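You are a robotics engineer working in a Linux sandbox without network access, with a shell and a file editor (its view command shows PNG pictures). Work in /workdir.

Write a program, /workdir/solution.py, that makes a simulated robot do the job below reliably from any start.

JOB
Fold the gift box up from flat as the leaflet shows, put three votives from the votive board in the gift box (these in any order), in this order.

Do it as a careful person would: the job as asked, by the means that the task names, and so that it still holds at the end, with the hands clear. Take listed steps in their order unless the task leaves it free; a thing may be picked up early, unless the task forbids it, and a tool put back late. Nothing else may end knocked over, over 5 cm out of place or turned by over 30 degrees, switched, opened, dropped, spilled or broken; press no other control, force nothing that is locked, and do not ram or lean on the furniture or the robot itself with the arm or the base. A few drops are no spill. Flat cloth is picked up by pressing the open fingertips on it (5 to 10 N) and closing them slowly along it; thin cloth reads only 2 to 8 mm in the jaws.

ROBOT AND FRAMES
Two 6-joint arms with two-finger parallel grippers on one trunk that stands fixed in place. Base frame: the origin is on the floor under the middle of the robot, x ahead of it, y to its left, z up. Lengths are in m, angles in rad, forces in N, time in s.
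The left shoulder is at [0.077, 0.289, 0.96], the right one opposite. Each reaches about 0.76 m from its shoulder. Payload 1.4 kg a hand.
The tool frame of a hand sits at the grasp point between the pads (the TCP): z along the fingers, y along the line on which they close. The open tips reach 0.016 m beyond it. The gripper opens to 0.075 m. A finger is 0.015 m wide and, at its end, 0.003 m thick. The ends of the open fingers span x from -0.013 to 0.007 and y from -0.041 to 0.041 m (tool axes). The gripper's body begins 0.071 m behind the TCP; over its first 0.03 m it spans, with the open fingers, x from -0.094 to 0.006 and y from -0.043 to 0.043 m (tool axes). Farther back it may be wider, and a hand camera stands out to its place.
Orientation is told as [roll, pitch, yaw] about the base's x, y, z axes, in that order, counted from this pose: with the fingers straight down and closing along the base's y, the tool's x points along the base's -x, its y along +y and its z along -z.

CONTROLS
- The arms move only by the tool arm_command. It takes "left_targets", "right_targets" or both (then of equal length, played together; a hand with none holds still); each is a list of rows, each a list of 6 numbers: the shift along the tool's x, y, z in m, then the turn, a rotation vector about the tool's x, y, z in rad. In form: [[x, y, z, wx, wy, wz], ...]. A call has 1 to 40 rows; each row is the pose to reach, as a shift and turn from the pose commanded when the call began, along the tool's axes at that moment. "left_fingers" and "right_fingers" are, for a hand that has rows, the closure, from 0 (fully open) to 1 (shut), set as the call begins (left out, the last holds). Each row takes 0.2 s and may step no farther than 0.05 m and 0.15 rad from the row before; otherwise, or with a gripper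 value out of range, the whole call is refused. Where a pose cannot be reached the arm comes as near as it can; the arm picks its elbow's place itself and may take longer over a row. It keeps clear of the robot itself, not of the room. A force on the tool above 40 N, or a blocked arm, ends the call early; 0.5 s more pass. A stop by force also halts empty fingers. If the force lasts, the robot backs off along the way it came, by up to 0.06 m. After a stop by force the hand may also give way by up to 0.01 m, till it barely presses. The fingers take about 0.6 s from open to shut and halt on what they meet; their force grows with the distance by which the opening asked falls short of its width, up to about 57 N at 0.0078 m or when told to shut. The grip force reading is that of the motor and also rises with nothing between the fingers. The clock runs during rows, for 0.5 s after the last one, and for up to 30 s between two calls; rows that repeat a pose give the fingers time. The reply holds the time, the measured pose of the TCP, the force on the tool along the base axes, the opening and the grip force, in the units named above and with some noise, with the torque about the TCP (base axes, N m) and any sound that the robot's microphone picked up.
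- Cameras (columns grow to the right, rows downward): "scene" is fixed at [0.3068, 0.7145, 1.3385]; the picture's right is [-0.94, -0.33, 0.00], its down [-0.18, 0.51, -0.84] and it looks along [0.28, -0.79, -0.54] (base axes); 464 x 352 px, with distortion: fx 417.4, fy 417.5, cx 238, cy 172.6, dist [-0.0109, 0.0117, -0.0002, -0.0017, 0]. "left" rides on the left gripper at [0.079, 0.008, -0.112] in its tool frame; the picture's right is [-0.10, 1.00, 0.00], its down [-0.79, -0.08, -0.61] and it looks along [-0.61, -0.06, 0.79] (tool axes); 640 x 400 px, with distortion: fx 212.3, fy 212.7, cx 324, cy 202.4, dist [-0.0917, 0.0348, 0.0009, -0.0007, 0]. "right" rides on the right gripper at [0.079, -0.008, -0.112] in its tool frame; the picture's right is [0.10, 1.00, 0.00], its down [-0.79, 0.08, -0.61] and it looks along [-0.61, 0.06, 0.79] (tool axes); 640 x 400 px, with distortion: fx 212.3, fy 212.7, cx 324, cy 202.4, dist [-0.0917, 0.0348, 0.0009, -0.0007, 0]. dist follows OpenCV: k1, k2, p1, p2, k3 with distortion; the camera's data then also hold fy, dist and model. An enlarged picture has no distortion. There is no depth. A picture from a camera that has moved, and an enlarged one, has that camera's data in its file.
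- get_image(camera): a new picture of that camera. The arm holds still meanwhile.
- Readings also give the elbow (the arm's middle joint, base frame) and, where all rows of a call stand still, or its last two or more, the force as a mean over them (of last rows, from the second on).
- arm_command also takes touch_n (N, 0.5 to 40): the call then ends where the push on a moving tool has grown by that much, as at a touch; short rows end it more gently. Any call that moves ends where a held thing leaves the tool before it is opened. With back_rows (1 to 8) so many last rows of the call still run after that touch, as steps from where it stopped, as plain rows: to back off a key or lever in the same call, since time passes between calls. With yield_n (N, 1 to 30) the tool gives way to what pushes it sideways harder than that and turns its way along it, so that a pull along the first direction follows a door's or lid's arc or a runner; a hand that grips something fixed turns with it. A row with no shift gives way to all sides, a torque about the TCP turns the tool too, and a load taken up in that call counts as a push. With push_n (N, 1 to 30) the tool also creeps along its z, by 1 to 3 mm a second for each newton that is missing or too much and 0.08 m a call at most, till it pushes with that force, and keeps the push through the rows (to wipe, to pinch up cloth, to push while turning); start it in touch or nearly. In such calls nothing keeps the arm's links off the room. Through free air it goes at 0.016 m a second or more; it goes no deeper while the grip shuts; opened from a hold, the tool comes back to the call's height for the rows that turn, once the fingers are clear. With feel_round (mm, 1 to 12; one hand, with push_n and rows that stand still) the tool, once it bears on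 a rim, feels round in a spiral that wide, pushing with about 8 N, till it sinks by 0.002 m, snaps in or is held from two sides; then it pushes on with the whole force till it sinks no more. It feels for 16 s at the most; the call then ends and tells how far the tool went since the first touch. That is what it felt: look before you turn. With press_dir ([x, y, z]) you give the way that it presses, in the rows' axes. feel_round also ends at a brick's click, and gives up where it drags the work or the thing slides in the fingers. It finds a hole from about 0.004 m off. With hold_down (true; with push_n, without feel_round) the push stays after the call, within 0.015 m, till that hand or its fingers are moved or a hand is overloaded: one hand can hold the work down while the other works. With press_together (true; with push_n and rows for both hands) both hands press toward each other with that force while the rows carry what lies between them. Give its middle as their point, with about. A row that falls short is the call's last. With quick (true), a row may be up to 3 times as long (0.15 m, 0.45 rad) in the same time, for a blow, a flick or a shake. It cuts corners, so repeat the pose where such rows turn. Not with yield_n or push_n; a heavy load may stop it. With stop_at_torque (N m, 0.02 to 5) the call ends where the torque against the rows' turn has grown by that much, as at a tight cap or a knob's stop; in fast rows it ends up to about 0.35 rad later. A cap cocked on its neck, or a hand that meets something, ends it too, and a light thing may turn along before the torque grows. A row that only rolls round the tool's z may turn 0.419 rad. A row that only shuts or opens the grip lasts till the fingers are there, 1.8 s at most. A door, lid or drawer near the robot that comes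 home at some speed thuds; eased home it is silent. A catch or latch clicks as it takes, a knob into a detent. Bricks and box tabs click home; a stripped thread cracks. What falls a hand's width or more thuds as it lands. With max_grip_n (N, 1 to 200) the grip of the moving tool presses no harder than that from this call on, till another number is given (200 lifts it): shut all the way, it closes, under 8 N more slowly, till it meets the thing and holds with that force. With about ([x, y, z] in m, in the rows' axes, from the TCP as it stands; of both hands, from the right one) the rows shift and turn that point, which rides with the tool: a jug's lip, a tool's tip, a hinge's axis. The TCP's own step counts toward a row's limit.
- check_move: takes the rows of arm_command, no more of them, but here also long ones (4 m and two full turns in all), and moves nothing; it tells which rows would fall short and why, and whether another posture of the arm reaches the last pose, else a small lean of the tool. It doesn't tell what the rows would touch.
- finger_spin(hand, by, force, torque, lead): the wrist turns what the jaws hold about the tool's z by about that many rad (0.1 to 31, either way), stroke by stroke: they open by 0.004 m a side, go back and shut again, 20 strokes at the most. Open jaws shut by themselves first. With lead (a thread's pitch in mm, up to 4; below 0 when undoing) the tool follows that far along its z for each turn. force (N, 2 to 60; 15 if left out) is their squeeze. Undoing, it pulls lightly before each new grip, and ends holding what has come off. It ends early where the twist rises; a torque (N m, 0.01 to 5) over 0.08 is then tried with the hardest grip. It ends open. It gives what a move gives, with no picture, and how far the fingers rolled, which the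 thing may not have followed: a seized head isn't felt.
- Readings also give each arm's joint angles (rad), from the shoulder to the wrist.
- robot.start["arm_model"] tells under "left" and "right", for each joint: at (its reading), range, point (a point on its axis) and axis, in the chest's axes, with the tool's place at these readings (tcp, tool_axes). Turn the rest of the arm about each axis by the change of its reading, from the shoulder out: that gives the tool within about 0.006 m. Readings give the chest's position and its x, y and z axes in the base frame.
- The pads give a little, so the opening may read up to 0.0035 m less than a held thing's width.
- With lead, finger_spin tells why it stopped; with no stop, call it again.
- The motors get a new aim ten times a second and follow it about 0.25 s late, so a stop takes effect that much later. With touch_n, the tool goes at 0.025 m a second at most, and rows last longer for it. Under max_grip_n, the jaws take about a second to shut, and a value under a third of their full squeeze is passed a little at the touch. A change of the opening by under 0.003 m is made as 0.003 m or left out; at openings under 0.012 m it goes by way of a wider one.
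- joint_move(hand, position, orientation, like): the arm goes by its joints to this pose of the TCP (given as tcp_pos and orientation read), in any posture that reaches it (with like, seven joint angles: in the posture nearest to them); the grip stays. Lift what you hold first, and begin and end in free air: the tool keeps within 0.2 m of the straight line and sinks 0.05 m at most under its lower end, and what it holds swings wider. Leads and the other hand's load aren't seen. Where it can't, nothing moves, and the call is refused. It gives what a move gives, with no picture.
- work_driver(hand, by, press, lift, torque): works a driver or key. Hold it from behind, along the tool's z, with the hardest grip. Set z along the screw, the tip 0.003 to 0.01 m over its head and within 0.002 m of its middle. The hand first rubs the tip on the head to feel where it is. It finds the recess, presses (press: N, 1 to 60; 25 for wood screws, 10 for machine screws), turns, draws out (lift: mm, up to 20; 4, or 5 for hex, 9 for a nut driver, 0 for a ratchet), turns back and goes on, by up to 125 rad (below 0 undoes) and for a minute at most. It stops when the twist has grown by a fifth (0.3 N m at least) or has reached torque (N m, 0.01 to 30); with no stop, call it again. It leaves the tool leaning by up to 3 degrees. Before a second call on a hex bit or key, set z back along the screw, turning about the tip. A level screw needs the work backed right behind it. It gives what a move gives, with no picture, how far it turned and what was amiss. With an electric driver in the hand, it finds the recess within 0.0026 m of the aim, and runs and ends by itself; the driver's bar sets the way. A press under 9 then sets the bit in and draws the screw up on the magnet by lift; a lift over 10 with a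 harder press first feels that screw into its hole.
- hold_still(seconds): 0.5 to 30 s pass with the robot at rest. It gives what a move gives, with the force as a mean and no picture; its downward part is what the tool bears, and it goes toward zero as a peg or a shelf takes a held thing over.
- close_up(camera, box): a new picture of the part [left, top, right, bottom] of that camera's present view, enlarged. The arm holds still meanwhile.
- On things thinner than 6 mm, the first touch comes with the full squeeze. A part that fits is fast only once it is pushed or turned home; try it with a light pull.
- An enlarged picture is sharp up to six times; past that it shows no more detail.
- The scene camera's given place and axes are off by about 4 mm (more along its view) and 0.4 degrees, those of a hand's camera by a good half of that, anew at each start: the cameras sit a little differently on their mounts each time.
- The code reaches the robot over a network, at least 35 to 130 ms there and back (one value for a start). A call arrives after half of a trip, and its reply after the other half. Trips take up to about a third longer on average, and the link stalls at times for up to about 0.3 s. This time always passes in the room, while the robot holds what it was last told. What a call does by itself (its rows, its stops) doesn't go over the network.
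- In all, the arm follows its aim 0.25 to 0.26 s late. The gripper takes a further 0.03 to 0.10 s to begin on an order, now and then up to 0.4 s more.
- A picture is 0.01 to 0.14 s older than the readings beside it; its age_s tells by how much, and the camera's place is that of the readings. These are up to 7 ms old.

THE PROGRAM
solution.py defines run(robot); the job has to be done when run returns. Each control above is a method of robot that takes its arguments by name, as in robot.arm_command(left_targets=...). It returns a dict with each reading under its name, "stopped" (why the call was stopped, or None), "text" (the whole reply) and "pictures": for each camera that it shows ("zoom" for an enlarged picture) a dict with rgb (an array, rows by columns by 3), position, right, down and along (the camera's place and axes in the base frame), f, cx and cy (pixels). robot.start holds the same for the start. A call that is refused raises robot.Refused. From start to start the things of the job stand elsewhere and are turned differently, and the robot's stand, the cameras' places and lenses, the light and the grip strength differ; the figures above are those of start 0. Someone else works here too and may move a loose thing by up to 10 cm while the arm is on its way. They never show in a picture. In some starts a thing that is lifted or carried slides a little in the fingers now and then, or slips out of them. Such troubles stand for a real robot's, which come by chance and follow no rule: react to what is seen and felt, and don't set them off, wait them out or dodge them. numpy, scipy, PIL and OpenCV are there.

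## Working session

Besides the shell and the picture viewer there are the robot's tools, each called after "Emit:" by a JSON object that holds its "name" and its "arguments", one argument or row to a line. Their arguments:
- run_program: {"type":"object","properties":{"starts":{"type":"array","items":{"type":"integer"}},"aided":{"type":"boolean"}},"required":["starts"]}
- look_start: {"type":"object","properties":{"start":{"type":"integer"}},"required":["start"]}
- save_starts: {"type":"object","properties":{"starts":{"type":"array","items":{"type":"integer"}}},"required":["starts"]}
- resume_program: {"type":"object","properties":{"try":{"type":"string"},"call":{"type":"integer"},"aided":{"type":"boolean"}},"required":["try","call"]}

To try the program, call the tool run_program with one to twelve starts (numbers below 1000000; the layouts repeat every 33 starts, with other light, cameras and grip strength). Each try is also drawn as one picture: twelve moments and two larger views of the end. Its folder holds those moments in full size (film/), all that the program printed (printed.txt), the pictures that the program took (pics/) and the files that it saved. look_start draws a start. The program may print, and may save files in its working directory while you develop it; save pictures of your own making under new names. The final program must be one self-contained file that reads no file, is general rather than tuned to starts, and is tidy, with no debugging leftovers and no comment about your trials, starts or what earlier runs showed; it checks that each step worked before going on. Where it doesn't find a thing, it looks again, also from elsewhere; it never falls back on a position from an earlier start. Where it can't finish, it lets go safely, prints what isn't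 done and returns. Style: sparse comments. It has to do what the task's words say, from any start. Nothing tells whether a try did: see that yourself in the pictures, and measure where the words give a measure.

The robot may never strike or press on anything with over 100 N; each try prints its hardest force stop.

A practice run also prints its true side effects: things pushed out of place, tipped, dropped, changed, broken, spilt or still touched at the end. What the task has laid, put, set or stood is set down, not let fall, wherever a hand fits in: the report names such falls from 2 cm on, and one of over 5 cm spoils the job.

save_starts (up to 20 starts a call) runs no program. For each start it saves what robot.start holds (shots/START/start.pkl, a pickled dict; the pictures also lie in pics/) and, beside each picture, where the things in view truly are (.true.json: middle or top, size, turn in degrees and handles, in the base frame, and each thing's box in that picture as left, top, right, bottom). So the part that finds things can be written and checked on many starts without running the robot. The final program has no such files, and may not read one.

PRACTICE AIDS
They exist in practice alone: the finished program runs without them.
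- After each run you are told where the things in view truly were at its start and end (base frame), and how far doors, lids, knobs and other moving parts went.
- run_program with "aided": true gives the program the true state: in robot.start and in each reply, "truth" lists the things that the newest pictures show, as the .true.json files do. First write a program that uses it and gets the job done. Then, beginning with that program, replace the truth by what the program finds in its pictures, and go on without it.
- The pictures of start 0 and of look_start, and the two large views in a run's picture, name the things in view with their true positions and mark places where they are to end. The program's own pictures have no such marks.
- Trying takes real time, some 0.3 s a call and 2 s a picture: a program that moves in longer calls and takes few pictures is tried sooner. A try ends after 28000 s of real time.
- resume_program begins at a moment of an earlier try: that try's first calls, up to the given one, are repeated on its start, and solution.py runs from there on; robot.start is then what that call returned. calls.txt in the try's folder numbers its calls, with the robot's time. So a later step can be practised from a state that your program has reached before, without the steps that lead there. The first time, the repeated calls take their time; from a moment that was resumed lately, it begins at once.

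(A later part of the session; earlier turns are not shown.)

```bash
cd /workdir; cut -c1-160 runs/120_start329/log.txt | grep -v "moved:\|  votives\|BEND\|SAG\|stance" | head -120
```

```text
> fill_1 #557 clicks 2  box 0.371 0.056 87
   round: +[135.8 74.9 15.7] -[196.3 106.0 15.4] al 0.3 w 68.0 N 0 F [ 1 -3  0]  box 0.371 0.056 87
   gripped: +[144.7 81.5 15.8] -[184.6 102.0 15.5] al 0.4 w 44.9 N 21 F [ 2 -2  2]  box 0.371 0.056 87
DROPPED 0.15 [-0.27  0.84  0.47]
> fill_2 #585 clicks 2  box 0.371 0.056 87
  lying? 13 7.43 5.85 [[454.0, -151.0, 817.0], [462.0, -137.0, 768.0]] | T [ 460. -145.  769.] tilt 90 yaw -123.0
  lying? 0 0.86 0.86 [[549.0, -259.0, 767.0], [549.0, -254.0, 767.0]] | T [ 543. -260.  769.] tilt 0 yaw -147.0
  lying? 0 2.11 2.11 [[501.0, -183.0, 766.0], [499.0, -179.0, 769.0]] | T [ 496. -187.  769.] tilt 0 yaw -147.0
   round: +[206.5 139.9 21.8] -[271.7 158.0 21.7] al 0.1 w 67.7 N 0 F [2 1 6]  box 0.371 0.056 87
   gripped: +[217.2 137.1 17.2] -[260.5 149.9 16.8] al 0.4 w 45.2 N 22 F [1 1 6]  box 0.371 0.056 87
   put: +[-64.5 -24.2 19.1] -[-61.2 20.9 18.6] al 0.6 w 45.2 N 23 F [-1  0  5]  box 0.371 0.056 87
> fill_3 #645 clicks 2  box 0.371 0.056 87
   round: +[281.4 185.7 19.2] -[349.0 193.0 19.1] al 0.1 w 68.0 N 0 F [ 0 -3  0]  box 0.371 0.056 87
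   gripped: +[291.5 187.0 18.6] -[336.2 192.0 18.2] al 0.4 w 44.9 N 21 F [ 1 -5  2]  box 0.371 0.056 87
DROPPED 0.1 [ 0.11 -0.88  0.47]
> fill_4 #673 clicks 2  box 0.371 0.056 87
  lying? 12 7.08 5.7 [[454.0, -148.0, 823.0], [460.0, -136.0, 767.0]] | T [ 458. -144.  769.] tilt 90 yaw -127.0
  lying? 14 7.28 6.96 [[457.0, -153.0, 824.0], [517.0, -175.0, 768.0]] | T [ 513. -182.  769.] tilt 90 yaw -169.0
   round: +[209.1 136.5 20.2] -[274.2 156.2 20.5] al -0.3 w 68.0 N 0 F [0 0 2]  box 0.371 0.056 87
   gripped: +[218.3 139.6 18.2] -[262.8 153.1 18.0] al 0.2 w 46.5 N 23 F [-1  0  5]  box 0.371 0.056 87
   put: +[0.9 -24.1 17.9] -[-4.3 21.8 17.7] al 0.2 w 46.2 N 22 F [0 2 4]  box 0.371 0.056 87
> fill_5 #722 clicks 2  box 0.371 0.056 87
Traceback (most recent call last):
  File "solution.py", line 1893, in run
    else: g.put_votives_in()
          ~~~~~~~~~~~~~~~~^^
  File "solution.py", line 1692, in put_votives_in
    loose = self.loose_votives()
  File "solution.py", line 1500, in loose_votives
    raise Trouble("a votive is not to be seen")
<run_path>.Trouble: a votive is not to be seen

> fill_6 #758 clicks 2  box 0.371 0.056 87
  lying? 32 8.49 6.42 [[349.0, 86.0, 809.0], [369.0, 76.0, 804.0]] | T [371. 113. 766.] tilt 0 yaw -77.0
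  lying? 13 3.83 0.7 [[462.0, -142.0, 766.0], [461.0, -135.0, 767.0]] | T [ 458. -144.  769.] tilt 90 yaw -127.0
  wick 0.94 0.44 end [-0.81  0.59 -0.  ]
  turn_up 5.52 [r 0.43 swing -58 lean -12] [r 0.44 swing -30 lean 50] [ 0.47 -0.04  0.88]
   round: +[166.0 109.7 15.2] -[222.5 71.8 15.2] al -0.0 w 68.0 N 0 F [ 1 -4  0]  box 0.371 0.056 87
   gripped: +[175.8 102.8 15.4] -[213.1 77.8 15.5] al -0.1 w 44.9 N 22 F [ 1 -2  2]  box 0.371 0.056 87
   put: +[154.0 92.3 26.4] -[198.8 90.0 26.9] al -0.6 w 44.9 N 22 F [ 0 -1  3]  box 0.371 0.056 87
> fill_7 #804 clicks 2  box 0.371 0.056 87
  lying? 32 8.45 6.41 [[350.0, 86.0, 809.0], [370.0, 76.0, 804.0]] | T [371. 113. 766.] tilt 0 yaw -77.0
  lying? 0 2.5 2.5 [[439.0, -118.0, 767.0], [439.0, -105.0, 762.0]] | T [ 433. -121.  769.] tilt 0 yaw -19.0
   round: +[144.8 56.7 17.8] -[205.3 87.1 17.5] al 0.3 w 67.7 N 0 F [0 0 0]  box 0.371 0.056 87
   gripped: +[154.7 61.7 18.1] -[195.1 82.0 17.9] al 0.3 w 45.2 N 21 F [0 1 0]  box 0.371 0.056 87
DROPPED 0.2 [ 0.29 -0.83  0.47]
> fill_8 #849 clicks 2  box 0.370 0.060 87
  lying? 32 8.58 6.51 [[347.0, 86.0, 810.0], [369.0, 76.0, 804.0]] | T [371. 115. 766.] tilt 0 yaw -78.0
  lying? 2 3.66 0.82 [[355.0, -65.0, 761.0], [352.0, -59.0, 761.0]] | T [351. -67. 763.] tilt 90 yaw 87.0
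  wick -0.01 0.39 end [-1.    0.05 -0.  ]
  turn_up 1.38 [r 0.38 swing 48 lean 25] [r 0.44 swing 90 lean 5] [-0.91 -0.42 -0.  ]
   round: +[126.5 -46.1 8.1] -[127.1 21.6 8.4] al -0.2 w 67.7 N 0 F [-1 -1  1]  box 0.370 0.060 87
   gripped: +[126.2 -34.7 8.2] -[126.7 10.8 8.4] al -0.3 w 45.5 N 24 F [0 0 4]  box 0.370 0.060 87
   put: +[194.0 68.1 15.3] -[173.2 108.5 14.8] al 0.6 w 45.5 N 23 F [0 0 2]  box 0.370 0.061 87
> fill_9 #893 clicks 2  box 0.370 0.061 87
  lying? 32 8.53 6.49 [[348.0, 87.0, 810.0], [369.0, 76.0, 804.0]] | T [371. 115. 766.] tilt 0 yaw -78.0
  lying? 53 3.92 0.76 [[453.0, -123.0, 767.0], [451.0, -115.0, 767.0]] | T [ 449. -124.  769.] tilt 90 yaw 114.0
  wick -0.03 0.44 end [-0.91 -0.41  0.  ]
  turn_up 5.96 [r 0.44 swing -1 lean 50] [r 0.44 swing -106 lean -25] [-0.04  0.25  0.97]
   round: +[149.0 77.7 17.2] -[209.6 107.9 17.2] al 0.0 w 67.7 N 0 F [ 0 -2  2]  box 0.370 0.061 87
   gripped: +[158.3 83.8 17.7] -[198.2 103.7 17.6] al 0.1 w 44.6 N 23 F [ 0 -2  2]  box 0.370 0.061 87
  TEXT stopped in row 7 (right hand): the held thing left the tool; the commanded pose is now the measured one
> fill_10 #928 clicks 2  box 0.370 0.061 87
  lying? 32 8.53 6.5 [[348.0, 86.0, 809.0], [369.0, 76.0, 804.0]] | T [371. 115. 766.] tilt 0 yaw -78.0
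  lying? 53 3.91 0.63 [[452.0, -121.0, 767.0], [451.0, -114.0, 767.0]] | T [ 449. -123.  769.] tilt 90 yaw 113.0
  wick -0.03 0.44 end [-0.91 -0.41  0.  ]
  turn_up 5.96 [r 0.44 swing -1 lean 50] [r 0.44 swing -106 lean -25] [-0.04  0.25  0.97]
   round: +[148.7 76.6 16.0] -[210.3 106.8 16.7] al -0.6 w 68.6 N 0 F [ 1 -1  1]  box 0.370 0.061 87
   gripped: +[158.4 83.5 17.4] -[198.4 103.1 17.8] al -0.6 w 44.6 N 23 F [1 0 0]  box 0.370 0.061 87
   put: +[170.5 107.1 22.5] -[179.5 63.5 23.1] al -0.8 w 44.6 N 22 F [0 0 1]  box 0.370 0.061 87
> fill_11 #969 clicks 2  box 0.370 0.061 87
  lying? 32 8.58 6.54 [[348.0, 86.0, 810.0], [369.0, 76.0, 804.0]] | T [371. 115. 766.] tilt 0 yaw -78.0
  lying? 0 2.48 2.48 [[457.0, -130.0, 767.0], [457.0, -118.0, 764.0]] | T [ 453. -131.  769.] tilt 0 yaw -4.0
   round: +[158.7 76.3 17.1] -[220.3 104.4 16.7] al 0.3 w 67.7 N 0 F [1 0 1]  box 0.370 0.061 87
   gripped: +[168.7 81.1 16.0] -[209.8 99.8 15.8] al 0.4 w 45.2 N 22 F [1 1 3]  box 0.370 0.061 87
   put: +[57.7 -24.8 15.0] -[56.7 20.3 14.9] al 0.1 w 45.2 N 22 F [-1  1  0]  box 0.370 0.061 87
> fill_12 #1014 clicks 2  box 0.370 0.061 87
DONE
RESULT [([365.0, -2.0, 766.0], 0), ([371.0, 115.0, 766.0], 0), ([369.0, 67.0, 766.0], 90)]  box 0.370 0.061 87
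```

```bash
cd /workdir; grep -n "votives \|lying\|> fill" runs/120_start329/log.txt | cut -c1-170 | sed -n 1,40p; ls runs/120_start329/pics | head -40
```

```text
1:  votives [ 455 -110][6 4 0]
2:> fill_1 #557 clicks 2  box 0.371 0.056 87
3:  votives [ 545 -257][2 3 0] [ 448 -113][-1  1  0] [ 496 -185][0 2 0]
4:  votives 
6:  votives [ 551 -257][ 8  3 -2] [ 502 -183][ 6  4 -3] [ 453 -109][ 4  5 -4]
7:  votives [ 554 -256][11  4 -2] [ 503 -181][ 7  6 -3] [ 453 -106][ 4  8 -3]
14:  votives 
15:> fill_2 #585 clicks 2  box 0.371 0.056 87
16:  lying? 13 7.43 5.85 [[454.0, -151.0, 817.0], [462.0, -137.0, 768.0]] | T [ 460. -145.  769.] tilt 90 yaw -123.0
17:  lying? 0 0.86 0.86 [[549.0, -259.0, 767.0], [549.0, -254.0, 767.0]] | T [ 543. -260.  769.] tilt 0 yaw -147.0
18:  lying? 0 2.11 2.11 [[501.0, -183.0, 766.0], [499.0, -179.0, 769.0]] | T [ 496. -187.  769.] tilt 0 yaw -147.0
19:  votives [ 546 -258][3 2 0] [ 497 -186][1 1 0]
20:  votives 
22:  votives [ 549 -257][ 6  3 -4] [ 499 -183][ 3  4 -3]
23:  votives [ 561 -257][18  3 -8] [ 501 -180][ 5  7 -3]
31:  votives [370 115][0 3 4]
32:> fill_3 #645 clicks 2  box 0.371 0.056 87
33:  votives [365 105][-5 -7  3] [ 545 -256][2 4 0]
34:  votives [367 119][-3  7  2]
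36:  votives [ 546 -257][ 3  3 -1]
37:  votives [ 548 -256][ 5  4 -2]
45:  votives [370 115][0 3 4]
46:> fill_4 #673 clicks 2  box 0.371 0.056 87
47:  lying? 12 7.08 5.7 [[454.0, -148.0, 823.0], [460.0, -136.0, 767.0]] | T [ 458. -144.  769.] tilt 90 yaw -127.0
48:  lying? 14 7.28 6.96 [[457.0, -153.0, 824.0], [517.0, -175.0, 768.0]] | T [ 513. -182.  769.] tilt 90 yaw -169.0
49:  votives [364 105][-6 -7  3] [ 505 -180][-8  2  1]
50:  votives [367 121][-3  9  2]
52:  votives [ 506 -181][-7  1  0]
53:  votives [ 506 -181][-7  1  0]
61:  votives [370 117][-1  4  3] [369  64][ 0 -2  4]
62:> fill_5 #722 clicks 2  box 0.371 0.056 87
63:  votives [365 106][-6 -7  3] [365  51][ -4 -15   3]
64:  votives [367 117][-4  4  3] [366  66][-3  0  4]
65:  votives 
66:  votives 
67:  votives [364 111][-7 -2  3] [364  58][-5 -8  4]
78:  votives [371 117][0 4 3] [371  65][ 2 -1  4]
79:> fill_6 #758 clicks 2  box 0.371 0.056 87
80:  lying? 32 8.49 6.42 [[349.0, 86.0, 809.0], [369.0, 76.0, 804.0]] | T [371. 113. 766.] tilt 0 yaw -77.0
81:  lying? 13 3.83 0.7 [[462.0, -142.0, 766.0], [461.0, -135.0, 767.0]] | T [ 458. -144.  769.] tilt 90 yaw -127.0
1000_right.json
1000_right.png
1003_right.json
1003_right.png
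1006_right.json
1006_right.png
1009_right.json
1009_right.png
1012_right.json
1012_right.png
1015_right.json
1015_right.png
1016_zoom.json
1016_zoom.png
1039_right.json
1039_right.png
1042_right.json
1042_right.png
1045_right.json
1045_right.png
1048_right.json
1048_right.png
1051_right.json
1051_right.png
1054_right.json
1054_right.png
1057_right.json
1057_right.png
1060_right.json
1060_right.png
1063_right.json
1063_right.png
1066_right.json
1066_right.png
1073_right.json
1073_right.png
1084_right.json
1084_right.png
1089_scene.json
1089_scene.png
```

```bash
cd /workdir && cp old/final_112.py solution.py && python3 -m py_compile solution.py && for d in runs/112_*; do cmp solution.py $d/solution.py && echo "$d identical: $(tail -1 $d/printed.txt)"; done; echo "file access / dev leftovers:"; grep -nE "open\(|pickle|truth|DEV|dev_" solution.py || echo none
```

```text
runs/112_start330 identical: The box is folded and holds three votives.
runs/112_start332 identical: The box is folded and holds three votives.
runs/112_start334 identical: The box is folded and holds three votives.
runs/112_start347 identical: The box is folded and holds three votives.
runs/112_start350 identical: The box is folded and holds three votives.
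runs/112_start353 identical: The box is folded and holds three votives.
runs/112_start354 identical: The box is folded and holds three votives.
runs/112_start355 identical: The box is folded and holds three votives.
runs/112_start360 identical: The box is folded and holds three votives.
runs/112_start362 identical: The box is folded and holds three votives.
file access / dev leftovers:
none
```

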